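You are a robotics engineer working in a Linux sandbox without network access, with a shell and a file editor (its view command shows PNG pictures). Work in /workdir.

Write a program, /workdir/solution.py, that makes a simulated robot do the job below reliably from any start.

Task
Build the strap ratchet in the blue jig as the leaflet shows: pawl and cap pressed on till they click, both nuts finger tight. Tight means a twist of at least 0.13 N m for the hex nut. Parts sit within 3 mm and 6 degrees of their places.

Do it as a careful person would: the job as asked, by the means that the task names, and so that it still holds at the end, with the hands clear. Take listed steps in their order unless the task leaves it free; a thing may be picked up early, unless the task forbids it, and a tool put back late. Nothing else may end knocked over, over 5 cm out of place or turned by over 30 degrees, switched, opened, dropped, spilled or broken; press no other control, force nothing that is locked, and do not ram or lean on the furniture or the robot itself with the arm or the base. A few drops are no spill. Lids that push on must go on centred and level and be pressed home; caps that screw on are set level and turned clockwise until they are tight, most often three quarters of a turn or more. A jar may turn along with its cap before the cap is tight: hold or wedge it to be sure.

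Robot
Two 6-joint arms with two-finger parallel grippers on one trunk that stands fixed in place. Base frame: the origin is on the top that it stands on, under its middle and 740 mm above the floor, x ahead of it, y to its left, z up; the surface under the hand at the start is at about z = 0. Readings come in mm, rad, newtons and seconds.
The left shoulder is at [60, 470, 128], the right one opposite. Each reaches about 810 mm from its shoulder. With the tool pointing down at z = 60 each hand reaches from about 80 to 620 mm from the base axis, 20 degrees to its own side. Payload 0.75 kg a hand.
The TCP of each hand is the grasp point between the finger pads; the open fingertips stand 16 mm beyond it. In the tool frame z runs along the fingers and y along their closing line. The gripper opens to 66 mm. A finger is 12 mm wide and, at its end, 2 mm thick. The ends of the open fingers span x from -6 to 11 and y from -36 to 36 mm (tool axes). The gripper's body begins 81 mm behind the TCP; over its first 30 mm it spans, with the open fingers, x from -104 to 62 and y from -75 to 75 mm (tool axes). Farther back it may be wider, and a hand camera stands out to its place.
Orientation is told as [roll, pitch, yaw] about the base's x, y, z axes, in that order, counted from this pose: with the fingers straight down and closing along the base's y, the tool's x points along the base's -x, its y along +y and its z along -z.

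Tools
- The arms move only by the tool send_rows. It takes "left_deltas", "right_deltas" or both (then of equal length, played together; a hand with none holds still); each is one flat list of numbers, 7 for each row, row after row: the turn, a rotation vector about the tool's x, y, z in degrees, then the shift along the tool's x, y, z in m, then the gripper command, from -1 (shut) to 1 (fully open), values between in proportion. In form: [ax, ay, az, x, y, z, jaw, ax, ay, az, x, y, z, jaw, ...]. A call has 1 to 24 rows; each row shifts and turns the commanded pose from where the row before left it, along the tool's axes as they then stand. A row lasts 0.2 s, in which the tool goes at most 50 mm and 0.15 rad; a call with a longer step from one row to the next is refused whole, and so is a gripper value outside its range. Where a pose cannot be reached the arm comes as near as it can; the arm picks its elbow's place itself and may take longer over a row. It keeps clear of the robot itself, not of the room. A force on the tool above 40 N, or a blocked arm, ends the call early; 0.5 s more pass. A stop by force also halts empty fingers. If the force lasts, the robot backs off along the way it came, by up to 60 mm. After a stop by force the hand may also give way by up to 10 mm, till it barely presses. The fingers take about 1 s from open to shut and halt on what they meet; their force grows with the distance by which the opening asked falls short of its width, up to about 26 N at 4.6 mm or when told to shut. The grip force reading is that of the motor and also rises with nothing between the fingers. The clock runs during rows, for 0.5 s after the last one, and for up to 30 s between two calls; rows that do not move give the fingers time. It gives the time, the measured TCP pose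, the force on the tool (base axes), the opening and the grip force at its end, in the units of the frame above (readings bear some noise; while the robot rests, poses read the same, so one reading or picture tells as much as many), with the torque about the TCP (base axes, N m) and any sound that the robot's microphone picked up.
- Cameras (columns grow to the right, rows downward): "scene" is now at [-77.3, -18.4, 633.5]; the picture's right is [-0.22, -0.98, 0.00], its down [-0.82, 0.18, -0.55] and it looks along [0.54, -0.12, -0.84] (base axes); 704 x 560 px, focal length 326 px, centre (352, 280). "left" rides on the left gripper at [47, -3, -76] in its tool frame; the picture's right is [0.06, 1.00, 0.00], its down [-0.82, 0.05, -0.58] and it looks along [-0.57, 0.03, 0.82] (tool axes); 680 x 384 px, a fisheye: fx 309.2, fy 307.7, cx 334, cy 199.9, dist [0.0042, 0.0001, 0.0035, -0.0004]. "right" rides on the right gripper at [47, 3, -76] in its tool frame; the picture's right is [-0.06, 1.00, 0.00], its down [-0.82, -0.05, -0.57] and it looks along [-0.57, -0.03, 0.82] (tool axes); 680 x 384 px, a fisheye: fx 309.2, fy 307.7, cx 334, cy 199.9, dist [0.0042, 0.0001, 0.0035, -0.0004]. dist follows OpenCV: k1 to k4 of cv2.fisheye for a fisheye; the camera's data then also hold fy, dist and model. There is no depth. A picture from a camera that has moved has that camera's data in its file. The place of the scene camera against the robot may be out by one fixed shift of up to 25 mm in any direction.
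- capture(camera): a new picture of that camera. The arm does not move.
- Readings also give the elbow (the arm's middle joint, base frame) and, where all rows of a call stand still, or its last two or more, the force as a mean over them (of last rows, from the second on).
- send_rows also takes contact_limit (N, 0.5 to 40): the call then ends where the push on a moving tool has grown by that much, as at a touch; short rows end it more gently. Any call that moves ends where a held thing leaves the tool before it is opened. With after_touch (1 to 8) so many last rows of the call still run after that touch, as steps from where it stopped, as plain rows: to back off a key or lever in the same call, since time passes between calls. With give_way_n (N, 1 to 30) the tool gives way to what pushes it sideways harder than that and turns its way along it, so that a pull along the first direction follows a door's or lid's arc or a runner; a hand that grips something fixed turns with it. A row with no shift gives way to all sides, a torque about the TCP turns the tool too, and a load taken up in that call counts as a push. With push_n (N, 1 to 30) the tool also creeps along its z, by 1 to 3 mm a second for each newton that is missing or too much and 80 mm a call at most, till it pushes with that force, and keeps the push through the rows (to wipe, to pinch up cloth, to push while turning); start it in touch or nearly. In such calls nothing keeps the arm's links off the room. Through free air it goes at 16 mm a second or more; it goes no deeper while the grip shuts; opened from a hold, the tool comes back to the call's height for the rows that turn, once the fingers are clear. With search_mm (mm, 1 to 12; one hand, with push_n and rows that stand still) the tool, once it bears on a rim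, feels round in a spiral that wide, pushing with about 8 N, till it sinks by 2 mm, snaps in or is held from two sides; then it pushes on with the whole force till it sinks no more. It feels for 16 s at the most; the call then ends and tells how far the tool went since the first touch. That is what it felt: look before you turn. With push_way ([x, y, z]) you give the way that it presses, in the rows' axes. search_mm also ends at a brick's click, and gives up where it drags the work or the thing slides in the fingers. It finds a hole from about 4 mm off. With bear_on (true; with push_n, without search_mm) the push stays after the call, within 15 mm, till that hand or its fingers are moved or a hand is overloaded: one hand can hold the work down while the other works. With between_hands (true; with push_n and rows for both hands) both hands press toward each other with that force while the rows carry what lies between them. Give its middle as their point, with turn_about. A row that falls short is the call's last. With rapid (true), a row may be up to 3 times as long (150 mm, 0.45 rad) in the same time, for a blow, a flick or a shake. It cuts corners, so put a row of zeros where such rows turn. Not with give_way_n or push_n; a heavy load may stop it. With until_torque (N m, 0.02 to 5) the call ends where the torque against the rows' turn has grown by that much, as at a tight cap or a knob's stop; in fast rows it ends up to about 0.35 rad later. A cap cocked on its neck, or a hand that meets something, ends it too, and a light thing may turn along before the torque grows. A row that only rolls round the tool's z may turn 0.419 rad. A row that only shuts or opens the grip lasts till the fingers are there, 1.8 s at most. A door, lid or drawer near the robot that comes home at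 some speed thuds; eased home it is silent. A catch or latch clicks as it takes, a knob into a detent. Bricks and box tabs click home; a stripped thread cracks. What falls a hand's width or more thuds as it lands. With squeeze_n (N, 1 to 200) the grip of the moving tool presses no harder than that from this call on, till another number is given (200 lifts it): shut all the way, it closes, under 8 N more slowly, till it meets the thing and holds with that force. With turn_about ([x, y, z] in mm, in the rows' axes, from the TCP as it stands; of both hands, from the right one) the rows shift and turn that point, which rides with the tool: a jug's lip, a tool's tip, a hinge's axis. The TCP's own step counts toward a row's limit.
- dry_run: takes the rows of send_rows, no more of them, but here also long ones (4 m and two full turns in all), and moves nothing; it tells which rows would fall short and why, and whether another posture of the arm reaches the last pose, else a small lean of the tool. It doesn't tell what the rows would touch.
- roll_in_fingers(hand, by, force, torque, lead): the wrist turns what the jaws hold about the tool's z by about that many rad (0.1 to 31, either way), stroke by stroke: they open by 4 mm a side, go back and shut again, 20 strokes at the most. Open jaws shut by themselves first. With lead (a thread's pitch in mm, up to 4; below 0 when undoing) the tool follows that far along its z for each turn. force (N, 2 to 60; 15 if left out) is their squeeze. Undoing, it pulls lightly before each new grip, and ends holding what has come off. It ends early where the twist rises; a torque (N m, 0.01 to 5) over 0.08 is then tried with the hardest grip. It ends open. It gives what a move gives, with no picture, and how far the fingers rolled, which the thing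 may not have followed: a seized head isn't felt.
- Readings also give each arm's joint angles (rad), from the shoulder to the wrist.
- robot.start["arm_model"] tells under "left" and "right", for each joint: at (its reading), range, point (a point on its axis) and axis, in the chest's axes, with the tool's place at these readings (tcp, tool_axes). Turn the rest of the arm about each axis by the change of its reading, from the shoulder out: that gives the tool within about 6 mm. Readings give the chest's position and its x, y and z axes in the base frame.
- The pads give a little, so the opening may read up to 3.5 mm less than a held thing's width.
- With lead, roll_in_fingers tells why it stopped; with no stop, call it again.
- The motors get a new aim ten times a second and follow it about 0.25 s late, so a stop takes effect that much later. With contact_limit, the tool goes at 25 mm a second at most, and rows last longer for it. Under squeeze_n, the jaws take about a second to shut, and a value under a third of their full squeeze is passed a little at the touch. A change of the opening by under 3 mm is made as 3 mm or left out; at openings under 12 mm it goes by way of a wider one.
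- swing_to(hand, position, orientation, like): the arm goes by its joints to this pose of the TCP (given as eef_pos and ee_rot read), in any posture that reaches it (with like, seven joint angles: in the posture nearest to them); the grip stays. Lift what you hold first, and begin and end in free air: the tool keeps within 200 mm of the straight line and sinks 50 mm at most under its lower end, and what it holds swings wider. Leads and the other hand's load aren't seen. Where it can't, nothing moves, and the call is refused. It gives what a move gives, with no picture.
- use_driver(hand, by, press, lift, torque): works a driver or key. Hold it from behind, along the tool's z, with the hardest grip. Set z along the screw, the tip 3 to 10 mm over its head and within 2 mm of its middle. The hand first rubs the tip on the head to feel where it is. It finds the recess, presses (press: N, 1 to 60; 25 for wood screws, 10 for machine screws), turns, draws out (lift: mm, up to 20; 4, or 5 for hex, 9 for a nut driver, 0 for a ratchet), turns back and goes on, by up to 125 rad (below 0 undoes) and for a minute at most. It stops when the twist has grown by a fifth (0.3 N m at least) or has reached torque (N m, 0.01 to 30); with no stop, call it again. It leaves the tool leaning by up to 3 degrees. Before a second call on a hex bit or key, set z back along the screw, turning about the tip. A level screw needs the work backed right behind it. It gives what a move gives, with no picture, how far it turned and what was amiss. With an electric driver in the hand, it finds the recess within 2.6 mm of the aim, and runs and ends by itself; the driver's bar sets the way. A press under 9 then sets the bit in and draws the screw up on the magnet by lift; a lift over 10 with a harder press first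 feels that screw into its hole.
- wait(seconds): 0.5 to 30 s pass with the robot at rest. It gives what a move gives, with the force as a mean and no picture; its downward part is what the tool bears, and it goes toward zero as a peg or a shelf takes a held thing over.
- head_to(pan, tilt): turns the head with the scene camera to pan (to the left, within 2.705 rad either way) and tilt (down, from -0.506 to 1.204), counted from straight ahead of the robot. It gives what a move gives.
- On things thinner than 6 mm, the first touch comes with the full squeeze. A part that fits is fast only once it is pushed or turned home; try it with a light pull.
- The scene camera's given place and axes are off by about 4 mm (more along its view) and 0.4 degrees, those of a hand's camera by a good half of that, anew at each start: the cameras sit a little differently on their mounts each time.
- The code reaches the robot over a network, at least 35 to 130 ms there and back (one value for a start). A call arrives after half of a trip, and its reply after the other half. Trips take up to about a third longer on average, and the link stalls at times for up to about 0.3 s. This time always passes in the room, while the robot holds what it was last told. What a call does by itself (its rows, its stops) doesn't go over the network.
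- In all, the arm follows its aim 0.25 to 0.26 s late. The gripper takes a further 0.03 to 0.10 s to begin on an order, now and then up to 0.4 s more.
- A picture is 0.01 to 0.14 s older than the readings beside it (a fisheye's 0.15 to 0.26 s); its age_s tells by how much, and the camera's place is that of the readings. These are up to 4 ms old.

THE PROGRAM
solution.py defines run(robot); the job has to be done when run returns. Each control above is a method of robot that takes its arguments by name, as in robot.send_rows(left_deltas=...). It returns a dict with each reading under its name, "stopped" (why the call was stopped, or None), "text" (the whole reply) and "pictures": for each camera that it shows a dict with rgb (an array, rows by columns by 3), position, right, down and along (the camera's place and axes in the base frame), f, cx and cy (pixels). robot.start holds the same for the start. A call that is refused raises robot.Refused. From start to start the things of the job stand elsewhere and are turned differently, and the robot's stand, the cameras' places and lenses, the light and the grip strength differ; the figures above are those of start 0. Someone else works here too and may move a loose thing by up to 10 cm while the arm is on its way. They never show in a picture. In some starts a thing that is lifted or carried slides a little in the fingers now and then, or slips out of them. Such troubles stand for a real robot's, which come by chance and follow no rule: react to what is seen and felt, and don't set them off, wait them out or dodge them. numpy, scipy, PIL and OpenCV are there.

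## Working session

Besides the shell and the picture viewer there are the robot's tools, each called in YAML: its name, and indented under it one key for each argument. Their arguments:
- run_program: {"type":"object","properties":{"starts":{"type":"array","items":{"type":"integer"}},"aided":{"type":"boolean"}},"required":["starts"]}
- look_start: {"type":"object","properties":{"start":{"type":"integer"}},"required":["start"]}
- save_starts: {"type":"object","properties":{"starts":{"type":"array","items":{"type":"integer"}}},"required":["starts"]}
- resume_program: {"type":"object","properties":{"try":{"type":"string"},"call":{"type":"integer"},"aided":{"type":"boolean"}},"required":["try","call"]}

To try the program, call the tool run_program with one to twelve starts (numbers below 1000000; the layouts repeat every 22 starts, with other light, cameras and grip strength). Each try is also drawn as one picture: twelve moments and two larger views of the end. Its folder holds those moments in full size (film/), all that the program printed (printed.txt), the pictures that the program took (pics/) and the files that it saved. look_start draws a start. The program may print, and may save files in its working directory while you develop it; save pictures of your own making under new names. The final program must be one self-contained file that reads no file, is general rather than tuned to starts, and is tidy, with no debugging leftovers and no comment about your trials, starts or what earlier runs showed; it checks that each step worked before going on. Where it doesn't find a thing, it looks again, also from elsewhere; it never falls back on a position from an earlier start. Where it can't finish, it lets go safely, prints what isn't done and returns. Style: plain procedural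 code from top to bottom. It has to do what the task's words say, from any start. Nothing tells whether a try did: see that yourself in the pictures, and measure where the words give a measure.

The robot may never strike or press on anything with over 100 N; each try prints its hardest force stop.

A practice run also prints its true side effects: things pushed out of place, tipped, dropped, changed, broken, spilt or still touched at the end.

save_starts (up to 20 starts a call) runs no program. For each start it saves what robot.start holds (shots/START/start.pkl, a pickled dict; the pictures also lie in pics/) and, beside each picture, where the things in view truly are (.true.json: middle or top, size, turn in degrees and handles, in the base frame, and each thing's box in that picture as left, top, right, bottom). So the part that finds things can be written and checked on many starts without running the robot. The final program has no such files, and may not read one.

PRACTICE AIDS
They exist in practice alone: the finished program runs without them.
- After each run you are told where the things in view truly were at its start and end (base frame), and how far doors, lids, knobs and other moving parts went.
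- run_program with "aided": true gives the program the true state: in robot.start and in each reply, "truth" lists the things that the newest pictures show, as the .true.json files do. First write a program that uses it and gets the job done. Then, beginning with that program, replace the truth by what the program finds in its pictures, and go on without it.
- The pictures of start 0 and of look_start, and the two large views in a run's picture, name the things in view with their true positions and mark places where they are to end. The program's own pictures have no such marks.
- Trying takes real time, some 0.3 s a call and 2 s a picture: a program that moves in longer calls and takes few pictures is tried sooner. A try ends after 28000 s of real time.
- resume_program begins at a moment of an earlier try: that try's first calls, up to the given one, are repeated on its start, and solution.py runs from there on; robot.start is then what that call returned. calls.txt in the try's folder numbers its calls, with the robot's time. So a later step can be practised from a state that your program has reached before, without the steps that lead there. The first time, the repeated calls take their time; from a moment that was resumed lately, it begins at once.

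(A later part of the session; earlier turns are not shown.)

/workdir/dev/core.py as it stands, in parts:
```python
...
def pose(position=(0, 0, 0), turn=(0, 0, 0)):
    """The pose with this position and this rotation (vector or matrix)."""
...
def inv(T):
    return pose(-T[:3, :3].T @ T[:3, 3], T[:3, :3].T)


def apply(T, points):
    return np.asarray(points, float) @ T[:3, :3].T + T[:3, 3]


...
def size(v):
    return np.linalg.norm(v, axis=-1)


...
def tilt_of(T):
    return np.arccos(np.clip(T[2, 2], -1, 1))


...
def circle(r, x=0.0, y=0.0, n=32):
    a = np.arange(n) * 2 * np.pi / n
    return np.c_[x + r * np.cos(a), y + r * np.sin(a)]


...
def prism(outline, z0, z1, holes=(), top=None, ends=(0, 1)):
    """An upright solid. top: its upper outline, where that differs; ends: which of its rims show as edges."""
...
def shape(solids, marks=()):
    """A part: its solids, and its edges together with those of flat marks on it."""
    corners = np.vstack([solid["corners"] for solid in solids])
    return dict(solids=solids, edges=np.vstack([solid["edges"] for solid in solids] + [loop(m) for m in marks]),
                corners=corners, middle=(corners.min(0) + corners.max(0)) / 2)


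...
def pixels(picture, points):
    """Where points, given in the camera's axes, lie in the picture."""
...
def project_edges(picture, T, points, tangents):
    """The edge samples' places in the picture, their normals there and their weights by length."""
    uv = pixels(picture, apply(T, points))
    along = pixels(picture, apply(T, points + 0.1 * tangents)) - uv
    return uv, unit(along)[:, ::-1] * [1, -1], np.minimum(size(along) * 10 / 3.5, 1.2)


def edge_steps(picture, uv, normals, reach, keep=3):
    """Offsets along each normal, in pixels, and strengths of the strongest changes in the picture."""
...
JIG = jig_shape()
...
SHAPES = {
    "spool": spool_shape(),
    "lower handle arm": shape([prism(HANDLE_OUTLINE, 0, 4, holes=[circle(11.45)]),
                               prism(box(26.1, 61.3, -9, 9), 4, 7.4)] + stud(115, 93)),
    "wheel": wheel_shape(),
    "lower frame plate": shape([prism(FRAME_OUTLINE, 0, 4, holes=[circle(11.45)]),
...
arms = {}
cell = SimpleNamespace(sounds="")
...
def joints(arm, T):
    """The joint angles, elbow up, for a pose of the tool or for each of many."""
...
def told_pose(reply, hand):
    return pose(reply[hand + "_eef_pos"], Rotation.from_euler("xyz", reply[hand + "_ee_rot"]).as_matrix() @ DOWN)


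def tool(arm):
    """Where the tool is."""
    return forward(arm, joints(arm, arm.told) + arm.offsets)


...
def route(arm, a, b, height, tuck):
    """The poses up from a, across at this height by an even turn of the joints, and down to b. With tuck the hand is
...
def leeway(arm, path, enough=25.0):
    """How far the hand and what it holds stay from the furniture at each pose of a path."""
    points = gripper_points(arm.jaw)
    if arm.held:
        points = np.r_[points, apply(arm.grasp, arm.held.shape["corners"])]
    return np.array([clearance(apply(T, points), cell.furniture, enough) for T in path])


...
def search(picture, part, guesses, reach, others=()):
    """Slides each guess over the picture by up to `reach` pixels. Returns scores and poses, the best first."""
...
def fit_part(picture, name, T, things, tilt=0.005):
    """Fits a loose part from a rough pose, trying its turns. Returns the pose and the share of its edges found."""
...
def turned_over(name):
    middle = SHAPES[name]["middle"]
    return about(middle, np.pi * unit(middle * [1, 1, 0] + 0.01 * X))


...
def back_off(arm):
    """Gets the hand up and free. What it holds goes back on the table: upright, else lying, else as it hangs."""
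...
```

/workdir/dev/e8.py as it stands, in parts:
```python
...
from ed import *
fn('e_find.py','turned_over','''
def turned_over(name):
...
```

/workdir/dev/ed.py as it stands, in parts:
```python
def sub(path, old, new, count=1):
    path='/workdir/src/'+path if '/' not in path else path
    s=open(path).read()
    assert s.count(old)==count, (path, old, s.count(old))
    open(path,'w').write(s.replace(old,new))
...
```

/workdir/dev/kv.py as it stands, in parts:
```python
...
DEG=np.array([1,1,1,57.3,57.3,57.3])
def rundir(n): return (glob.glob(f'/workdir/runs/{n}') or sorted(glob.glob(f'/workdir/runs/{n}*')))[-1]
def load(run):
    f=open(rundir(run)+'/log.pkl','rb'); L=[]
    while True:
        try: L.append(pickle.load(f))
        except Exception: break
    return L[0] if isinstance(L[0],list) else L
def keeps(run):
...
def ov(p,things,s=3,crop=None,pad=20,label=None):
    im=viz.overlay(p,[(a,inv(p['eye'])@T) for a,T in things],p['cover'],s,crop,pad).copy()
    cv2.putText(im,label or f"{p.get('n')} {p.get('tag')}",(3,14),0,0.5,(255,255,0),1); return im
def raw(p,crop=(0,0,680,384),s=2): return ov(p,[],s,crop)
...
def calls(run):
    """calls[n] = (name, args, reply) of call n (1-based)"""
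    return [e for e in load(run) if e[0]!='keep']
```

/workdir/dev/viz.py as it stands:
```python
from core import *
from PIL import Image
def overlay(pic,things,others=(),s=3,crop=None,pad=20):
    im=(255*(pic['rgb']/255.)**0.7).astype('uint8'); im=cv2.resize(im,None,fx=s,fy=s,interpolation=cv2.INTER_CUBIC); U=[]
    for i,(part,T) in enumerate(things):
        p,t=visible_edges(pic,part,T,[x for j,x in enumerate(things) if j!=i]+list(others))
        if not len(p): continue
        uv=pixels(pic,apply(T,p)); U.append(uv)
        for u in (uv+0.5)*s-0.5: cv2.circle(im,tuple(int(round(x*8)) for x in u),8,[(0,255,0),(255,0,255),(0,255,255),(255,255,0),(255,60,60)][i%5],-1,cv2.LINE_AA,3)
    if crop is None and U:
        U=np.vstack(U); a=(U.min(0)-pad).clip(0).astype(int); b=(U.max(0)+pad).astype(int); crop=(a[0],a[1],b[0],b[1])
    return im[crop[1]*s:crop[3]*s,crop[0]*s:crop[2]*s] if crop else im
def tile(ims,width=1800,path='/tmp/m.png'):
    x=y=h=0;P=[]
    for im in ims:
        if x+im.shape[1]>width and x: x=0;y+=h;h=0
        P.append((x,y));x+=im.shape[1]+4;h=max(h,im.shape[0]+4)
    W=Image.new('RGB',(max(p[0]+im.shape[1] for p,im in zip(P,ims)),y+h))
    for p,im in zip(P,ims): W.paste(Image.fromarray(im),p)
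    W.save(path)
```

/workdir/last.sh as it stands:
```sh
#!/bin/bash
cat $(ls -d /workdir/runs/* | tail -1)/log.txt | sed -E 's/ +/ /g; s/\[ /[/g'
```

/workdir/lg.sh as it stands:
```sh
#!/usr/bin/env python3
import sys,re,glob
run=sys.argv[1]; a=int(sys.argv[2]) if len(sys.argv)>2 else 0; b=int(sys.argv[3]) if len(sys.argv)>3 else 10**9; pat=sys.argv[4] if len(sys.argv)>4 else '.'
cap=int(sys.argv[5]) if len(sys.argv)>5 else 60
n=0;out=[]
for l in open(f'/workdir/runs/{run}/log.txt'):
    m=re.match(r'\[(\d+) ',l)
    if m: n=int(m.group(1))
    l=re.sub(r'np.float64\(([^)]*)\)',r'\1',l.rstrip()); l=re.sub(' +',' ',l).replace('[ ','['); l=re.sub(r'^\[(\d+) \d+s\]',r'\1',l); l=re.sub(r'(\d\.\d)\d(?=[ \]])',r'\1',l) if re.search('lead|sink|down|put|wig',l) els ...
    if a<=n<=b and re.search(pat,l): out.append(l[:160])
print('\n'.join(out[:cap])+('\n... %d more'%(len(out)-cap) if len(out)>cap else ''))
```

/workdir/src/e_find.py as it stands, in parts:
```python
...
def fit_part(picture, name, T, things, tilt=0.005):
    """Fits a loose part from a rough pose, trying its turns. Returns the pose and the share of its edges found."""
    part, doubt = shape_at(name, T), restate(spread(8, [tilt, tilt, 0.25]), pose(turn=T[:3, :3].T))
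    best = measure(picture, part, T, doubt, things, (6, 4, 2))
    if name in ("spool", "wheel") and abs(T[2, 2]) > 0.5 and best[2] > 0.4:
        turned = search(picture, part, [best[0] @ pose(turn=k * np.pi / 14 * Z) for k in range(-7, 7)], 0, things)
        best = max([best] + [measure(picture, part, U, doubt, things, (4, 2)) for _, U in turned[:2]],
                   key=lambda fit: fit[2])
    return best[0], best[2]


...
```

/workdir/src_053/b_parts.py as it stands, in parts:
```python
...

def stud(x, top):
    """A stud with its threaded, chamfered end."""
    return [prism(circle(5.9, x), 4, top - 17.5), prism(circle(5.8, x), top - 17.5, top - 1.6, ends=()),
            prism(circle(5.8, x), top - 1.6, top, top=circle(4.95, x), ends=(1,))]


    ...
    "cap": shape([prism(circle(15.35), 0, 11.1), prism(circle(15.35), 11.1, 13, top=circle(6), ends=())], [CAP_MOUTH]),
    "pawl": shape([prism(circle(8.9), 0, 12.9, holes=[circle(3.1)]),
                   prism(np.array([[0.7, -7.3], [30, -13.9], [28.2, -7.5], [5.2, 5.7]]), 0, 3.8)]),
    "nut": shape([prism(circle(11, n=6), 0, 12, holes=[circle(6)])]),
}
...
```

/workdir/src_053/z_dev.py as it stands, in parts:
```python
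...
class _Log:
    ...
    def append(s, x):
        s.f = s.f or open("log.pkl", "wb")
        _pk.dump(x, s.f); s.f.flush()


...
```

run_program:
  starts: [1,4,7,11,14,18]
  aided: true

```text
start 1: the program ran to its end; ended at 1325 s after 585 calls; force stops 0; side effects: none; picture: runs/057_start1/film.png
truly, at the start (base frame, mm): slotted spool middle [71.0, -81.0, 49.0], turned -75.0 degrees; lower handle arm middle [430.0, 396.0, 67.0], turned -84.0 degrees; toothed wheel middle [306.0, -171.0, 23.0], turned -86.0 degrees; lower frame plate middle [356.0, 383.0, 59.0], turned -84.0 degrees; spacer sleeve middle [454.0, -74.0, 27.0], turned -115.0 degrees; handle grip middle [403.0, -188.0, 44.0], turned 158.0 degrees; upper frame plate middle [281.0, 375.0, 28.0], turned -84.0 degrees; toothed wheel middle [314.0, -271.0, 23.0], turned -86.0 degrees; upper handle arm middle [206.0, 372.0, 23.0], turned -84.0 degrees; locking pawl middle [189.0, -58.0, 7.0], turned 169.0 degrees; spool cap middle [477.0, -151.0, 7.0], turned -82.0 degrees; hex nut middle [196.0, 20.0, 6.0], turned -33.0 degrees; hex nut middle [174.0, 109.0, 6.0], turned -67.0 degrees; plate rest middle [321.0, 382.0, 11.0], turned -84.0 degrees; ratchet parts board middle [311.0, -231.0, 14.0], turned -86.0 degrees
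truly, at the end (base frame, mm): slotted spool middle [147.0, 124.0, 13.0], turned 29.0 degrees; lower handle arm middle [404.0, 181.0, 46.0], turned -89.0 degrees; toothed wheel middle [304.0, -173.0, 23.0], turned -85.0 degrees; lower frame plate middle [356.0, 383.0, 59.0], turned -84.0 degrees; spacer sleeve middle [454.0, -74.0, 27.0], turned -115.0 degrees; handle grip middle [401.0, -188.0, 44.0], turned 158.0 degrees; upper frame plate middle [282.0, 375.0, 28.0], turned -84.0 degrees; toothed wheel middle [512.0, -308.0, 2.0], turned -148.0 degrees; upper handle arm middle [206.0, 372.0, 23.0], turned -84.0 degrees; locking pawl middle [144.0, 63.0, 7.0], turned 76.0 degrees; spool cap middle [477.0, -151.0, 7.0], turned -82.0 degrees; hex nut middle [196.0, 20.0, 6.0], turned -33.0 degrees; hex nut middle [194.0, 104.0, 6.0], turned -59.0 degrees; leaflet middle [608.0, 10.0, 133.0], turned -89.0 degrees; plate rest middle [321.0, 382.0, 11.0], turned -84.0 degrees; ratchet parts board middle [310.0, -233.0, 14.0], turned -85.0 degrees
1 -2.3]
[578 1313s]    sink [-2.54  0.22  0.05  0.21 -0.27 -0.3 ] pull [ 1.3 -3.6 -6.2]
[585 1325s] end wall 1188 cpu 207 rss 214

start 4: the program ran to its end; ended at 1024 s after 533 calls; force stops 0; side effects: none; picture: runs/057_start4/film.png
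truly, at the start (base frame, mm): slotted spool middle [197.0, -390.0, 49.0], turned -5.0 degrees; lower handle arm middle [422.0, 349.0, 67.0], turned -70.0 degrees; toothed wheel middle [363.0, -265.0, 23.0], turned -87.0 degrees; lower frame plate middle [353.0, 319.0, 59.0], turned -70.0 degrees; spacer sleeve middle [274.0, -396.0, 36.0], turned 8.0 degrees; handle grip middle [167.0, -294.0, 35.0], turned 88.0 degrees; upper frame plate middle [282.0, 294.0, 28.0], turned -70.0 degrees; toothed wheel middle [368.0, -364.0, 23.0], turned -87.0 degrees; upper handle arm middle [210.0, 273.0, 23.0], turned -70.0 degrees; locking pawl middle [201.0, -129.0, 7.0], turned 24.0 degrees; spool cap middle [492.0, -112.0, 7.0], turned 101.0 degrees; hex nut middle [338.0, -499.0, 6.0], turned -34.0 degrees; hex nut middle [225.0, -11.0, 6.0], turned -80.0 degrees; plate rest middle [319.0, 310.0, 11.0], turned -70.0 degrees; ratchet parts board middle [366.0, -324.0, 14.0], turned -87.0 degrees; leaflet middle [642.0, 75.0, 133.0], turned -86.0 degrees
truly, at the end (base frame, mm): slotted spool middle [119.0, -67.0, 49.0], turned 122.0 degrees; lower handle arm middle [422.0, 349.0, 67.0], turned -70.0 degrees; toothed wheel middle [363.0, -264.0, 23.0], turned -87.0 degrees; lower frame plate middle [353.0, 319.0, 59.0], turned -70.0 degrees; spacer sleeve middle [274.0, -396.0, 36.0], turned 8.0 degrees; handle grip middle [167.0, -294.0, 35.0], turned 88.0 degrees; upper frame plate middle [117.0, 105.0, 7.0], turned -89.0 degrees; toothed wheel middle [121.0, -170.0, 2.0], turned -28.0 degrees; upper handle arm middle [210.0, 273.0, 23.0], turned -70.0 degrees; locking pawl middle [223.0, -135.0, 7.0], turned -130.0 degrees; spool cap middle [492.0, -112.0, 7.0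], turned 101.0 degrees; hex nut middle [338.0, -499.0, 6.0], turned -34.0 degrees; hex nut middle [188.0, 6.0, 6.0], turned 151.0 degrees; plate rest middle [319.0, 310.0, 11.0], turned -70.0 degrees; ratchet parts board middle [366.0, -324.0, 14.0], turned -87.0 degrees
.6 -2. ]
[526 1012s]    sink [-4.7  -1.69  0.46 -0.4   1.15  0.2 ] pull [-1.1  2.9 -5.6]
[533 1024s] end wall 910 cpu 122 rss 310

start 7: the program ran to its end; ended at 1128 s after 539 calls; force stops 0; side effects: none; picture: runs/057_start7/film.png
truly, at the start (base frame, mm): slotted spool middle [379.0, -348.0, 49.0], turned -51.0 degrees; lower handle arm middle [436.0, 339.0, 67.0], turned -96.0 degrees; toothed wheel middle [350.0, -140.0, 23.0], turned -90.0 degrees; lower frame plate middle [361.0, 342.0, 59.0], turned -96.0 degrees; spacer sleeve middle [292.0, -216.0, 36.0], turned 14.0 degrees; handle grip middle [541.0, -184.0, 35.0], turned -110.0 degrees; upper frame plate middle [286.0, 350.0, 28.0], turned -96.0 degrees; toothed wheel middle [350.0, -240.0, 23.0], turned -90.0 degrees; upper handle arm middle [212.0, 364.0, 23.0], turned -96.0 degrees; locking pawl middle [266.0, 115.0, 7.0], turned -139.0 degrees; spool cap middle [246.0, 18.0, 7.0], turned 1.0 degrees; hex nut middle [271.0, -32.0, 6.0], turned 115.0 degrees; hex nut middle [146.0, -206.0, 6.0], turned 70.0 degrees; ratchet parts board middle [350.0, -200.0, 14.0], turned -90.0 degrees; plate rest middle [326.0, 349.0, 11.0], turned -96.0 degrees; leaflet middle [617.0, 171.0, 133.0], turned -86.0 degrees
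truly, at the end (base frame, mm): slotted spool middle [130.0, 35.0, 49.0], turned -90.0 degrees; lower handle arm middle [436.0, 339.0, 67.0], turned -96.0 degrees; toothed wheel middle [351.0, -139.0, 23.0], turned -90.0 degrees; lower frame plate middle [361.0, 342.0, 59.0], turned -96.0 degrees; spacer sleeve middle [293.0, -216.0, 36.0], turned 14.0 degrees; handle grip middle [541.0, -184.0, 35.0], turned -110.0 degrees; upper frame plate middle [286.0, 350.0, 28.0], turned -96.0 degrees; toothed wheel middle [515.0, -421.0, 2.0], turned -149.0 degrees; upper handle arm middle [130.0, 174.0, 2.0], turned -59.0 degrees; locking pawl middle [236.0, 138.0, 7.0], turned 149.0 degrees; spool cap middle [246.0, 18.0, 7.0], turned 1.0 degrees; hex nut middle [128.0, -65.0, 6.0], turned 61.0 degrees; hex nut middle [146.0, -206.0, 6.0], turned 70.0 degrees; plate rest middle [326.0, 349.0, 11.0], turned -96.0 degrees
.6 -1. ]
[532 1114s]    sink [ 0.51  0.58  1.74  0.14 -0.74  0.58] pull [-0.8 -1.7 -5. ]
[539 1128s] end wall 997 cpu 134 rss 304

start 11: the program ran to its end; ended at 1506 s after 709 calls; force stops 0; side effects: none; picture: runs/057_start11/film.png
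truly, at the start (base frame, mm): slotted spool middle [96.0, -335.0, 49.0], turned -24.0 degrees; lower handle arm middle [423.0, 243.0, 67.0], turned -98.0 degrees; toothed wheel middle [350.0, -240.0, 23.0], turned -90.0 degrees; lower frame plate middle [348.0, 248.0, 59.0], turned -98.0 degrees; spacer sleeve middle [474.0, -124.0, 27.0], turned -12.0 degrees; handle grip middle [462.0, -45.0, 35.0], turned -13.0 degrees; upper frame plate middle [273.0, 258.0, 28.0], turned -98.0 degrees; toothed wheel middle [350.0, -340.0, 23.0], turned -90.0 degrees; upper handle arm middle [200.0, 274.0, 23.0], turned -98.0 degrees; locking pawl middle [581.0, -282.0, 7.0], turned 178.0 degrees; spool cap middle [232.0, -458.0, 7.0], turned -127.0 degrees; hex nut middle [89.0, -131.0, 6.0], turned 4.0 degrees; hex nut middle [369.0, -470.0, 6.0], turned 159.0 degrees; ratchet parts board middle [350.0, -300.0, 14.0], turned -90.0 degrees; plate rest middle [313.0, 256.0, 11.0], turned -98.0 degrees; leaflet middle [646.0, 54.0, 133.0], turned -96.0 degrees
truly, at the end (base frame, mm): slotted spool middle [134.0, 0.0, 49.0], turned 125.0 degrees; lower handle arm middle [423.0, 243.0, 67.0], turned -98.0 degrees; toothed wheel middle [350.0, -241.0, 23.0], turned -90.0 degrees; lower frame plate middle [348.0, 248.0, 59.0], turned -98.0 degrees; spacer sleeve middle [474.0, -124.0, 27.0], turned -12.0 degrees; handle grip middle [462.0, -45.0, 35.0], turned -13.0 degrees; upper frame plate middle [273.0, 258.0, 28.0], turned -98.0 degrees; toothed wheel middle [203.0, -103.0, 2.0], turned -30.0 degrees; upper handle arm middle [199.0, 70.0, 2.0], turned -59.0 degrees; locking pawl middle [305.0, 421.0, 7.0], turned 143.0 degrees; spool cap middle [232.0, -458.0, 7.0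], turned -127.0 degrees; hex nut middle [134.0, -245.0, 6.0], turned 89.0 degrees; hex nut middle [369.0, -470.0, 6.0], turned 159.0 degrees; plate rest middle [313.0, 256.0, 11.0], turned -98.0 degrees; ratchet parts board middle [350.0, -301.0, 14.0], turned -90.0 degrees
8  0.5]
[702 1493s]    sink [-0.4  -0.01  5.46 -0.11 -0.01  0.08] pull [ 0.5 -1.8 -3.3]
[709 1506s] end wall 1314 cpu 196 rss 216

start 14: the program ran to its end; ended at 1177 s after 578 calls; force stops 0; side effects: none; picture: runs/057_start14/film.png
truly, at the start (base frame, mm): slotted spool middle [135.0, -36.0, 49.0], turned -56.0 degrees; lower handle arm middle [479.0, 387.0, 67.0], turned -85.0 degrees; toothed wheel middle [350.0, -140.0, 23.0], turned -90.0 degrees; lower frame plate middle [405.0, 374.0, 59.0], turned -85.0 degrees; spacer sleeve middle [222.0, 158.0, 27.0], turned 67.0 degrees; handle grip middle [531.0, -120.0, 35.0], turned -53.0 degrees; upper frame plate middle [330.0, 367.0, 28.0], turned -85.0 degrees; toothed wheel middle [350.0, -240.0, 23.0], turned -90.0 degrees; upper handle arm middle [255.0, 366.0, 23.0], turned -85.0 degrees; locking pawl middle [236.0, -33.0, 7.0], turned -128.0 degrees; spool cap middle [606.0, -225.0, 7.0], turned -169.0 degrees; hex nut middle [206.0, 80.0, 6.0], turned 121.0 degrees; hex nut middle [280.0, -338.0, 6.0], turned -48.0 degrees; ratchet parts board middle [350.0, -200.0, 14.0], turned -90.0 degrees; plate rest middle [370.0, 374.0, 11.0], turned -85.0 degrees; leaflet middle [666.0, 199.0, 133.0], turned -90.0 degrees
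truly, at the end (base frame, mm): slotted spool middle [194.0, -4.0, 49.0], turned 60.0 degrees; lower handle arm middle [479.0, 387.0, 67.0], turned -85.0 degrees; toothed wheel middle [125.0, 205.0, 2.0], turned -91.0 degrees; lower frame plate middle [476.0, 168.0, 38.0], turned 89.0 degrees; spacer sleeve middle [222.0, 158.0, 27.0], turned 67.0 degrees; handle grip middle [531.0, -120.0, 35.0], turned -53.0 degrees; upper frame plate middle [330.0, 367.0, 28.0], turned -85.0 degrees; toothed wheel middle [350.0, -240.0, 23.0], turned -90.0 degrees; upper handle arm middle [255.0, 366.0, 23.0], turned -85.0 degrees; locking pawl middle [125.0, 66.0, 7.0], turned 103.0 degrees; spool cap middle [606.0, -225.0, 7.0], turned -169.0 degrees; hex nut middle [206.0, 80.0, 6.0], turned 121.0 degrees; hex nut middle [438.0, -389.0, 6.0], turned -29.0 degrees; leaflet middle [666.0, 199.0, 133.0], turned -90.0 degrees; plate rest middle [370.0, 374.0, 11.0], turned -85.0 degrees
1 -2.3]
[571 1165s]    sink [ 1.49  2.46  4.53  0.36 -0.08 -0.03] pull [-1.2  0.8 -6.2]
[578 1177s] end wall 1011 cpu 120 rss 300

start 18: the program ran to its end; ended at 775 s after 408 calls; force stops 0; side effects: none; picture: runs/057_start18/film.png
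truly, at the start (base frame, mm): slotted spool middle [248.0, -25.0, 49.0], turned 72.0 degrees; lower handle arm middle [348.0, 158.0, 67.0], turned -116.0 degrees; toothed wheel middle [332.0, -350.0, 23.0], turned -89.0 degrees; lower frame plate middle [278.0, 186.0, 59.0], turned -116.0 degrees; spacer sleeve middle [423.0, -418.0, 36.0], turned 48.0 degrees; handle grip middle [580.0, -516.0, 35.0], turned -19.0 degrees; upper frame plate middle [211.0, 219.0, 28.0], turned -116.0 degrees; toothed wheel middle [333.0, -450.0, 23.0], turned -89.0 degrees; upper handle arm middle [146.0, 257.0, 23.0], turned -116.0 degrees; locking pawl middle [472.0, -219.0, 7.0], turned 94.0 degrees; spool cap middle [222.0, -234.0, 7.0], turned -51.0 degrees; hex nut middle [502.0, -156.0, 6.0], turned 132.0 degrees; hex nut middle [207.0, -144.0, 6.0], turned 91.0 degrees; plate rest middle [248.0, 204.0, 11.0], turned -116.0 degrees; ratchet parts board middle [333.0, -410.0, 14.0], turned -89.0 degrees; leaflet middle [656.0, -145.0, 133.0], turned -93.0 degrees
truly, at the end (base frame, mm): slotted spool middle [197.0, -32.0, 49.0], turned -59.0 degrees; lower handle arm middle [348.0, 158.0, 67.0], turned -116.0 degrees; toothed wheel middle [332.0, -350.0, 23.0], turned -89.0 degrees; lower frame plate middle [279.0, 185.0, 59.0], turned -117.0 degrees; spacer sleeve middle [423.0, -418.0, 36.0], turned 48.0 degrees; handle grip middle [580.0, -516.0, 35.0], turned -19.0 degrees; upper frame plate middle [374.0, 354.0, 7.0], turned -30.0 degrees; toothed wheel middle [129.0, -241.0, 2.0], turned 30.0 degrees; upper handle arm middle [146.0, 256.0, 23.0], turned -116.0 degrees; locking pawl middle [484.0, -239.0, 7.0], turned -121.0 degrees; spool cap middle [222.0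, -234.0, 7.0], turned -51.0 degrees; hex nut middle [446.0, -168.0, 6.0], turned -180.0 degrees; hex nut middle [207.0, -144.0, 6.0], turned 91.0 degrees; plate rest middle [248.0, 204.0, 11.0], turned -116.0 degrees; ratchet parts board middle [333.0, -410.0, 14.0], turned -89.0 degrees
 -0.3 -1.5]
[401 763s]    sink [-4.85 -2.04  8.64 -0.5   1.44 -0.07] pull [-3.5  0.1 -5.6]
[408 775s] end wall 686 cpu 81 rss 221
```

```bash
cd /workdir; for s in 1 4 7 11 14 18; do echo "== $s"; grep -h "KNOWN\|GOT\|LOST\|GAVE\|TROUBLE\|!!\|SLID\|Traceback" runs/057_start$s/log.txt | sed -E 's/^\[([0-9]+) [0-9]+s\]/\1/; s/array//g; s/\.0//g; s/[][(),]//g' | tr -s ' ' | awk '/KNOWN/{printf "%s ",substr($0,1,70); next} /GOT/{print "-> " $3,$4,$5; next} {print}' | cut -c1-170; done
```

```text
== 1
139 KNOWN 152. -134. 8. 0 153 -134 7 0 -> pawl tilt 2
168 KNOWN 158. -146. 10. 90 160 -145 5 90 -> pawl tilt 1
207 KNOWN 124. 10. 8. 0 125 6 7 0 -> pawl tilt 0
249 KNOWN 314. -266. 26. 0 304 -173 23 0 317 -264 23 0 -> wheel tilt 1
268 KNOWN 318. -243. 18. 0 304 -173 23 0 319 -242 18 18 280 KNOWN 318. -243. 19. 18 304 -173 23 0 319 -242 18 18 -> wheel tilt 18
296 KNOWN 316. -237. 14. 0 304 -173 23 0 319 -237 18 16 -> wheel tilt 16
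416 KNOWN 135. -146. 12. 93 136 -147 13 93 -> spool tilt 1
459 TROUBLE the left arm finds no free way
460 TROUBLE the left arm finds no free way
461 TROUBLE the left arm finds no free way
462 TROUBLE the left arm finds no free way
463 TROUBLE the left arm finds no free way
464 TROUBLE the left arm finds no free way
464 GAVE UP spool 116 -21 252 1
465 TROUBLE the left arm finds no free way
472 TROUBLE the fingers missed the nut
495 KNOWN 189. 126. 9. 0 196 20 6 0 189 124 6 0 514 KNOWN 190. 128. 11. 0 196 20 6 0 188 127 6 0 -> nut tilt 1
561 KNOWN 440. 312. 64. 13 436 316 64 14 -> lower handle arm
== 4
120 KNOWN 208. -107. 10. 0 202 -99 7 180 -> pawl tilt 1
138 KNOWN 260. -90. 7. 0 253 -83 7 0 -> pawl tilt 1
161 KNOWN 295. -111. 10. 0 292 -107 7 180 -> pawl tilt 5
203 KNOWN 375. -372. 22. 0 363 -265 23 0 374 -363 23 0 -> wheel tilt 0
219 KNOWN 380. -371. 21. 0 363 -265 23 0 379 -362 23 0 -> wheel tilt 0
235 KNOWN 383. -371. 24. 0 363 -265 23 0 382 -362 23 0 -> wheel tilt 0
282 KNOWN 214. -323. 13. 93 212 -318 13 93 -> spool tilt 0
384 KNOWN 247. 5. 12. 96 338 -499 6 0 240 10 10 90 -> nut tilt 1
486 KNOWN 314. 260. 28. 0 303 267 26 9 -> upper frame plate
== 7
111 KNOWN 246. 112. 6. 0 249 112 7 0 -> pawl tilt 1
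126 KNOWN 228. 112. 7. 0 232 112 7 0 -> pawl tilt 1
141 KNOWN 234. 172. 7. 0 238 173 7 0 -> pawl tilt 1
180 KNOWN 352. -237. 22. 0 350 -140 23 0 353 -238 23 0 -> wheel tilt 1
195 KNOWN 354. -232. 25. 0 350 -140 23 0 357 -231 23 0 -> wheel tilt 1
339 KNOWN 362. -220. 21. 20 350 -140 23 0 365 -220 19 21 -> wheel tilt 21
387 KNOWN 411. -281. 23. 93 413 -281 20 90 -> spool tilt 1
463 KNOWN 272. -28. 8. 0 275 -27 6 0 146 -206 6 0 -> nut tilt 0
508 KNOWN 211. 368. 22. 0 214 368 23 0 -> upper handle arm
== 11
144 KNOWN 608. -252. 12. 90 614 -250 8 90 235 KNOWN 196. -103. 9. 90 202 -103 8 90  !! 284 send_rows stopped in row 6 left hand: the held thing left the tool; the command
284 TROUBLE the pawl slipped out of the fingers
291 KNOWN 159. -38. 7. 0 165 -40 7 0 -> pawl tilt 1
316 KNOWN 133. -31. 5. 90 138 -32 5 90 -> pawl tilt 1
362 KNOWN 87. -6. 8. 0 94 -5 7 180 368 TROUBLE no hand can get at the pawl
377 KNOWN 88. -6. 8. 0 94 -5 7 180 -> pawl tilt 12
390 TROUBLE the left arm finds no free way
392 TROUBLE the left arm finds no free way
394 TROUBLE the left arm finds no free way
396 TROUBLE the left arm finds no free way
398 TROUBLE the left arm finds no free way
398 GAVE UP pawl 94 0 220 178
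400 TROUBLE the left arm finds no free way
438 KNOWN 347. -341. 27. 0 350 -240 23 0 356 -341 23 0 -> wheel tilt 0
454 KNOWN 356. -342. 24. 0 350 -240 23 0 363 -342 23 0 -> wheel tilt 0
475 KNOWN 368. -344. 22. 20 350 -241 23 0 376 -344 19 21 -> wheel tilt 20
521 KNOWN -16. -318. 11. 93 -8 -320 13 93 -> spool tilt 1
597 KNOWN 80. -135. 10. 90 87 -135 10 90 369 -470 6 0 -> nut tilt 1
686 KNOWN 199. 274. 23. 0 202 274 23 0 -> upper handle arm
== 14
103 KNOWN 255. -79. 9. 0 253 -83 7 0 -> pawl tilt 4
128 KNOWN 245. 45. 5. 90 242 42 5 90 163 KNOWN 229. -2. 9. 90 227 -5 5 90  !! 170 send_rows stopped in row 6 right hand: the held thing left the tool; the commanded pose 
170 TROUBLE the pawl slipped out of the fingers
180 KNOWN 228. -8. 8. 0 226 -11 7 0 -> pawl tilt 1
206 KNOWN 243. -27. 10. 90 241 -30 8 90 -> pawl tilt 2
271 KNOWN 367. -96. 15. 0 365 -101 11 0 350 -240 23 0 -> wheel tilt 0
315 KNOWN 227. -6. 2. 0 225 -9 2 0 350 -240 23 0 -> wheel tilt 1
338 KNOWN 231. -4. 3. 0 228 -7 2 0 350 -240 23 0 -> wheel tilt 1
395 KNOWN 105. 26. 9. 93 101 25 13 93 -> spool tilt 0
497 KNOWN 437. -391. 14. 90 206 80 6 0 433 -395 10 90 -> nut tilt 1
 !! 546 send_rows stopped in row 5 left hand: the held thing left the tool; the commanded pose is now the measured one 
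546 TROUBLE the lower frame plate slipped out of the fingers
555 KNOWN 404. 369. 64. 0 408 365 59 0 -> lower frame plate
== 18
106 KNOWN 468. -223. 7. 0 472 -216 7 0 -> pawl tilt 3
122 KNOWN 461. -225. 7. 0 467 -220 7 0 -> pawl tilt 2
138 KNOWN 463. -220. 9. 0 467 -215 7 0 -> pawl tilt 2
183 KNOWN 349. -427. 13. 0 332 -350 23 0 355 -423 18 17 -> wheel tilt 17
200 KNOWN 364. -401. 13. 0 332 -350 23 0 371 -396 11 0 -> wheel tilt 0
215 KNOWN 366. -401. 11. 0 332 -350 23 0 374 -396 11 0 215 TROUBLE no hand can get at the wheel
222 KNOWN 366. -401. 12. 0 332 -350 23 0 374 -396 11 0 -> wheel tilt 0
268 KNOWN 249. -109. 13. 93 252 -105 13 93 -> spool tilt 0
332 KNOWN 468. -196. 9. 0 473 -191 6 0 207 -144 6 0 -> nut tilt 0
362 TROUBLE the fingers missed the upper frame plate
369 KNOWN 210. 216. 29. 0 211 219 28 0 386 KNOWN 212. 216. 28. 0 213 219 28 0 -> upper frame plate
```

```bash
cd /workdir/dev; cat > t_p1.py <<'E'
from kv import *
core.say=lambda *a:None; core.keep=lambda *a,**k:None; core.DEG=DEG
ims=[]
for run,a,b in (('057_start4',120,130),('057_start4',161,170),('057_start11',362,386)):
    cell.__dict__.update(pickle.load(open(rundir(run)+'/ck_survey.pkl','rb'))['cell'].__dict__)
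    for p in keeps(run):
        if p['tag']=='seen pawl' and a<=p['n']<=b:
            T=p['T']; things=[(JIG,cell.jig)]
            U,f=fit_part(p,'pawl',T@turned_over('pawl'),things)
            print(run,p['n'],'%.0f'%(57.3*tilt_of(T)),'%.2f'%fit_part(p,'pawl',T,things)[1],'%.2f'%f,T[:3,3],U[:3,3])
            u=pixels(p,apply(inv(p['eye']),apply(T,(8,0,6)))).astype(int); c=(u[0]-55,u[1]-55,u[0]+55,u[1]+55)
            ims+=[raw(p,c,3),ov(p,[(SHAPES['pawl'],T)],3,c),ov(p,[(SHAPES['pawl'],U)],3,c)]
viz.tile(ims[:9],3)
E
python3 t_p1.py
```

```text
057_start4 122 0 0.81 0.44 [ 217.04 -100.18    0.87] [ 216.5  -100.32   14.7 ]Traceback (most recent call last):
  File "/workdir/dev/t_p1.py", line 12, in <module>
    ims+=[raw(p,c,3),ov(p,[(SHAPES['pawl'],T)],3,c),ov(p,[(SHAPES['pawl'],U)],3,c)]
          ~~~^^^^^^^
  File "/workdir/dev/kv.py", line 28, in raw
    def raw(p,crop=(0,0,680,384),s=2): return ov(p,[],s,crop)
                                              ~~^^^^^^^^^^^^^
  File "/workdir/dev/kv.py", line 27, in ov
    cv2.putText(im,label or f"{p.get('n')} {p.get('tag')}",(3,14),0,0.5,(255,255,0),1); return im
    ~~~~~~~~~~~^^^^^^^^^^^^^^^^^^^^^^^^^^^^^^^^^^^^^^^^^^^^^^^^^^^^^^^^^^^^^^^^^^^^^^^
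cv2.error: OpenCV(4.12.0) :-1: error: (-5:Bad argument) in function 'putText'
> Overload resolution failed:
>  - Layout of the output array img is incompatible with cv::Mat
>  - Expected Ptr<cv::UMat> for argument 'img'
```

View /tmp/m.png

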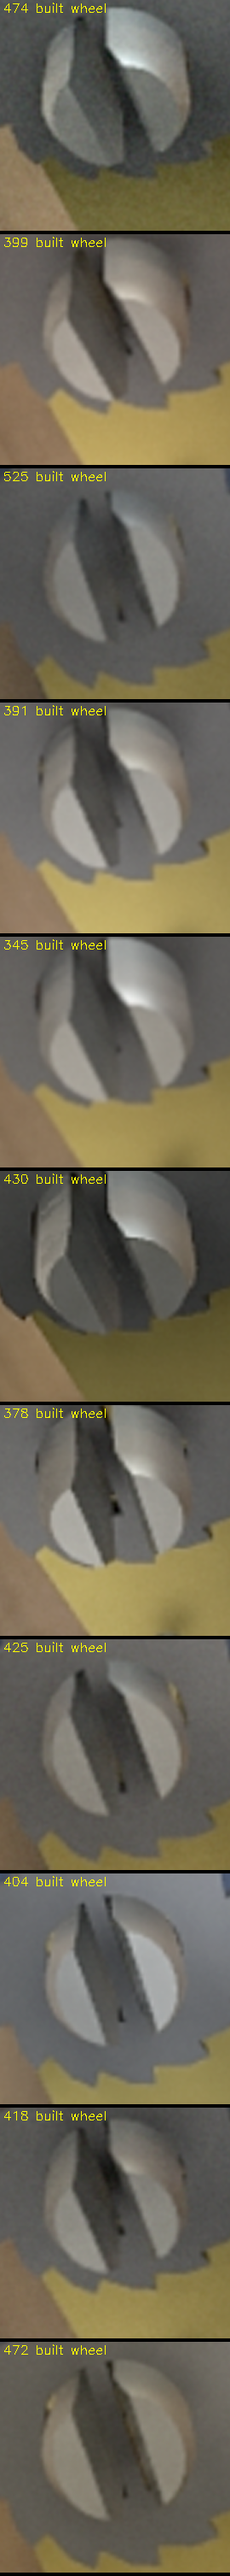

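```bash
cd /workdir/dev; sed -i 's/c=(u\[0\]-55,u\[1\]-55,u\[0\]+55,u\[1\]+55)/u=np.clip(u,55,[625,329]); c=(u[0]-55,u[1]-55,u[0]+55,u[1]+55)/; s/viz.tile(ims\[:9\],3)/viz.tile(ims[:9],1000)/' t_p1.py; python3 t_p1.py; grep -n "def tile" -A8 viz.py
```

```text
057_start4 122 0 0.81 0.44 [ 217.04 -100.18    0.87] [ 216.5  -100.32   14.7 ]
057_start4 164 0 0.78 0.82 [ 292.01 -122.95    0.78] [ 292.15 -122.51   14.44]
057_start11 368 180 0.81 0.62 [ 92.25 -13.5   14.9 ] [ 92.31 -13.55   1.58]
057_start11 383 0 0.64 0.82 [ 92.35 -13.51   2.43] [ 92.4  -13.58  15.02]
13:def tile(ims,width=1800,path='/tmp/m.png'):
14-    x=y=h=0;P=[]
15-    for im in ims:
16-        if x+im.shape[1]>width and x: x=0;y+=h;h=0
17-        P.append((x,y));x+=im.shape[1]+4;h=max(h,im.shape[0]+4)
18-    W=Image.new('RGB',(max(p[0]+im.shape[1] for p,im in zip(P,ims)),y+h))
19-    for p,im in zip(P,ims): W.paste(Image.fromarray(im),p)
20-    W.save(path)
```

View /tmp/m.png

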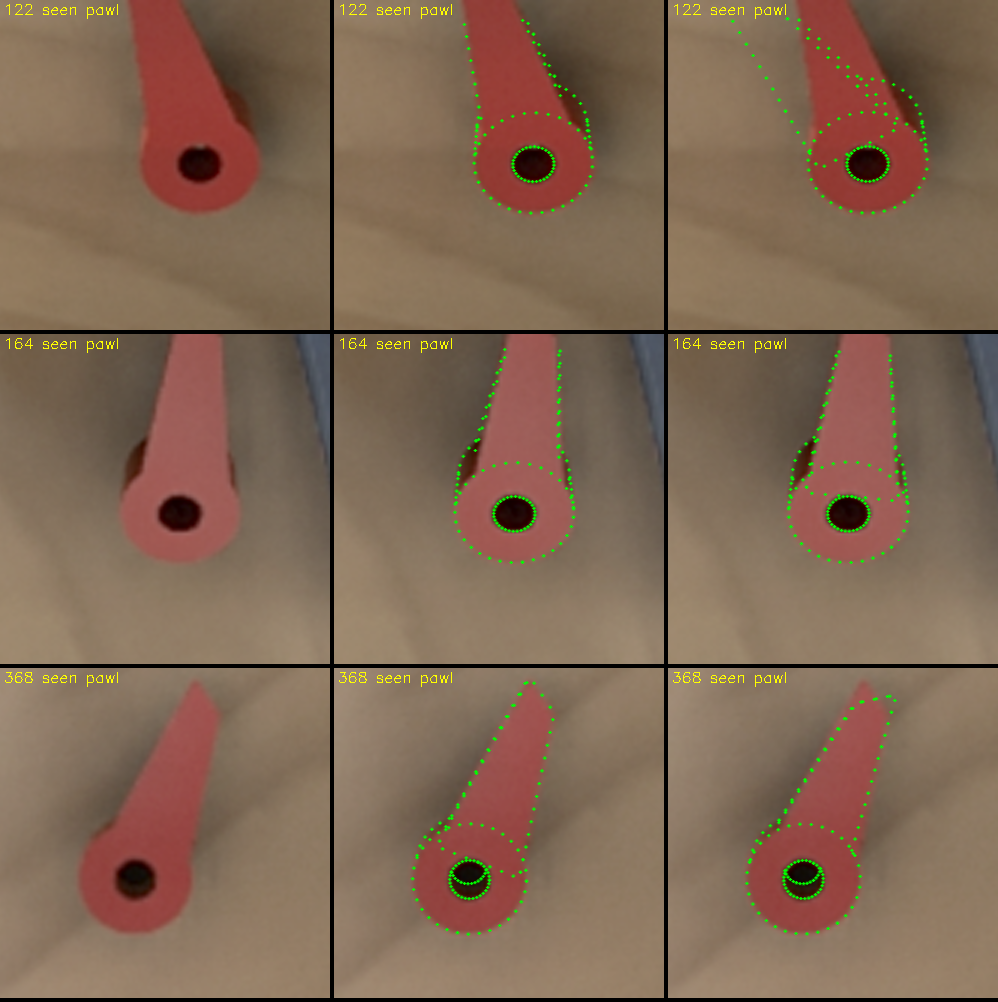

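```bash
cd /workdir/dev; cat > e10.py <<'E'
import sys; sys.path.insert(0,'/workdir/dev')
from ed import *
sub('b_parts.py','''def stud(x, top):''','''def pawl_shape():
    """The boss and the finger have one underside, without edges where they overlap."""
    solids = [prism(circle(8.9), 0, 12.9, holes=[circle(3.1)]),
              prism(np.array([[0.7, -7.3], [30, -13.9], [28.2, -7.5], [5.2, 5.7]]), 0, 3.8)]
    for solid, other in (solids, solids[::-1]):
        points = solid["edges"][:, :3] + 0.5 * Z
        solid["edges"] = solid["edges"][(points @ other["planes"][:, :3].T + other["planes"][:, 3]).max(1) > 0]
    return shape(solids)


def stud(x, top):''')
sub('b_parts.py','''    "pawl": shape([prism(circle(8.9), 0, 12.9, holes=[circle(3.1)]),
                   prism(np.array([[0.7, -7.3], [30, -13.9], [28.2, -7.5], [5.2, 5.7]]), 0, 3.8)]),
''','''    "pawl": pawl_shape(),
''')
sub('e_find.py','''    if name in ("spool", "wheel") and abs(T[2, 2]) > 0.5 and best[2] > 0.4:
        turned = search(picture, part, [best[0] @ pose(turn=k * np.pi / 14 * Z) for k in range(-7, 7)], 0, things)
''','''    if name in ("spool", "wheel", "pawl") and abs(T[2, 2]) > 0.5 and best[2] > 0.4:
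        step = 0.06 if name == "pawl" else np.pi / 14
        turned = search(picture, part, [best[0] @ pose(turn=k * step * Z) for k in range(-7, 7)], 0, things)
''')
E
python3 e10.py; cd ..; ./mk.sh /workdir/trials/d21.py; cd dev; cat > t_p2.py <<'E'
from kv import *
import os
core.say=lambda *a:None; core.keep=lambda *a,**k:None; core.DEG=DEG
P=SHAPES['pawl']; E=P['edges']
rim=dict(P,edges=E[(E[:,2]>12.8)&(size(E[:,:2])>8)&(abs(np.arctan2(E[:,1],E[:,0])+0.3)<0.6)])
for d in sorted(sum((glob.glob('/workdir/runs/'+a) for a in sys.argv[1:]),[])):
    run=os.path.basename(d)
    if not os.path.exists(d+'/ck_survey.pkl'): continue
    cell.__dict__.update(pickle.load(open(d+'/ck_survey.pkl','rb'))['cell'].__dict__); out=[]
    for p in keeps(run):
        if p['tag']=='seen pawl' and abs(p['T'][2,2])>0.8:
            T=p['T']; things=[(JIG,cell.jig)]
            if T[2,2]<0: T=T@turned_over('pawl')
            U,a=fit_part(p,'pawl',T,things)
            b=fit_part(p,'pawl',T@turned_over('pawl'),things)[1]
            V=inv(p['eye'])@U; uv,n,l=project_edges(p,V,rim['edges'][:,:3],rim['edges'][:,3:6]); s=edge_steps(p,uv,n,2)[1][:,0]
            out.append('%d:%.2f/%.2f(%.2f)'%(p['n'],a,b,np.median(s)))
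    print('%-12s'%run,' '.join(out))
E
python3 t_p2.py '057_*' '053_*' '045_*'
```

```text
045_start39  498:0.98/0.82(0.45) 520:0.91/0.82(0.15)
045_start40  521:0.52/0.53(0.07) 548:0.90/0.75(0.06)
045_start41  482:0.96/0.85(0.16)
045_start42  423:0.97/0.85(0.29) 451:0.94/0.85(0.33)
045_start43  439:0.96/0.70(0.38) 465:0.94/0.85(0.26)
045_start44  577:0.89/0.66(0.51)
045_start45  481:0.91/0.82(0.55)
045_start46  429:0.92/0.67(0.14) 454:0.94/0.82(0.19)
045_start47  634:0.98/0.84(0.34)
045_start48  455:0.98/0.82(0.26)
045_start49  425:0.87/0.80(0.41) 453:0.96/0.85(0.18)
045_start50  
053_start51  542:0.90/0.83(0.27)
053_start52  
053_start53  481:0.95/0.71(0.19)
053_start54  590:0.85/0.76(0.22)
053_start55  462:0.97/0.84(0.36)
053_start56  424:0.84/0.69(0.21) 446:0.87/0.81(0.19)
053_start57  509:0.97/0.85(0.28)
053_start58  455:0.95/0.74(0.31)
053_start59  588:0.94/0.83(0.33)
053_start60  474:0.88/0.75(0.33) 485:0.83/0.75(0.28)
053_start61  521:0.97/0.84(0.45) 543:0.93/0.85(0.23)
053_start62  581:0.95/0.81(0.55)
057_start1   122:0.93/0.84(0.41) 145:0.95/0.75(0.09) 194:0.96/0.86(0.36) 210:0.97/0.83(0.32)
057_start11  125:0.97/0.71(0.43) 280:0.94/0.84(0.15) 294:0.94/0.84(0.14) 346:0.97/0.85(0.37) 368:0.63/0.94(0.01) 383:0.65/0.94(0.01)
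057_start14  88:0.94/0.85(0.20) 107:0.96/0.77(0.17) 183:0.95/0.81(0.13) 230:0.92/0.85(0.11)
057_start18  92:0.95/0.81(0.43) 109:0.96/0.80(0.45) 124:0.96/0.81(0.45) 140:0.94/0.81(0.43)
057_start4   102:0.59/0.52(0.44) 122:0.81/0.94(0.01) 143:0.88/0.75(0.34) 164:0.78/0.95(0.01)
057_start7   98:0.92/0.83(0.17) 113:0.94/0.85(0.19) 128:0.94/0.83(0.17) 144:0.94/0.83(0.51)
```

```bash
cd /workdir; ./lg.sh 057_start1 440 461 '=====|route|GOT|TROU|closed' 12; cd dev; cat > t_r1.py <<'E'
from kv import *
core.say=print; core.passable=lambda a,T: True
run='057_start1'
d=pickle.load(open(f'/workdir/runs/{run}/ck_got0_1.pkl','rb')); cell.__dict__.update(d['cell'].__dict__); arms.update(d['arms'])
arm=arms['left']; C=calls(run); print(d['n'],tool(arm)[:3,3],leeway(arm,[tool(arm)]))
for n in range(d['n'],461):
    if 'left_eef_pos' in C[n][2]:
        arm.told=told_pose(C[n][2],'left'); print(n,C[n][0],tool(arm)[:3,3],tool(arm)[:3,2],leeway(arm,[tool(arm)]))
def tr(arm,T,height=170):
    print('to',T[:3,3],T[:3,2],joints(arm,T),'from',joints(arm,tool(arm)),leeway(arm,[T]))
    for more, tuck in ((0, 0), (0, 0.15), (60, 0), (0, 0.3), (60, 0.3), (140, 0)):
        path=route(arm,tool(arm),T,190+more,tuck); print(more,tuck,leeway(arm,path).round())
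    raise SystemExit
core.travel=tr; core.rise=lambda *a: None
back_off(arm)
E
python3 t_r1.py | cut -c1-200
```

```text
444 ===== spool stops 0 left from [119. -35. 48.] tilt 0 lean -0 turn 45 to [300. 99. 16.] [-1. 0.6 1.4 0. 1.14 -0.2 ]
450 ===== spool stops 0 left from [120. -33. 46.] tilt 0 lean -0 turn 15 to [300. 99. 16.] [-1. 0.6 1.4 0. 1.14 0.32]
456 closed 21.3 short -3.5
458 GOT spool tilt 1 [([122.0, -35.0, 78.0], 1)]
459 route 6 gap 1 of 18
459 TROUBLE the left arm finds no free way
460 route 6 gap 0 of 17
460 TROUBLE the left arm finds no free way
461 route 6 gap -0 of 16
461 TROUBLE the left arm finds no free way
458 [121.76 -35.29  62.47] [25.]
459 send_rows [118.53 -25.58 229.31] [ 0.    0.01 -1.  ] [20.39]
460 send_rows [117.4  -25.66 232.63] [ 0.  0. -1.] [19.11]
to [126.25 170.86  76.5 ] [-0.   -0.01 -1.  ] [-1.35  0.16  1.95 -0.01  1.03 -0.04] from [-1.46  0.76  0.53  0.    1.85 -0.8 ] [25.]
0 0 [19.  0. 17. 25. 25. 25. 25. 25. 25. 25. 25. 25. 25. 25. 25. 25.]
0 0.15 [19. -4.  3. 25. 25. 25. 25. 25. 25. 25. 25. 25. 25. 25. 25. 25. 25. 25.]
60 0 [16. -2. 18. 25. 25. 25. 25. 25. 25. 25. 25. 25. 25. 25. 25. 25. 25. 25. 25.]
0 0.3 [19. -6.  4. 25. 25. 25. 25. 25. 25. 25. 25. 25. 25. 25. 25. 25. 25. 25. 25. 25.]
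60 0.3 [16. -8.  7. 25. 25. 25. 25. 25. 25. 25. 25. 25. 25. 25. 25. 25. 25. 25. 25. 25. 25. 25. 25.]
140 0 [14.  9.  3. -6.  2. 25. 25. 25. 25. 25. 25. 25. 25. 25. 25. 25. 25. 25. 25. 25. 25. 25. 25. 25. 25. 25.]
```

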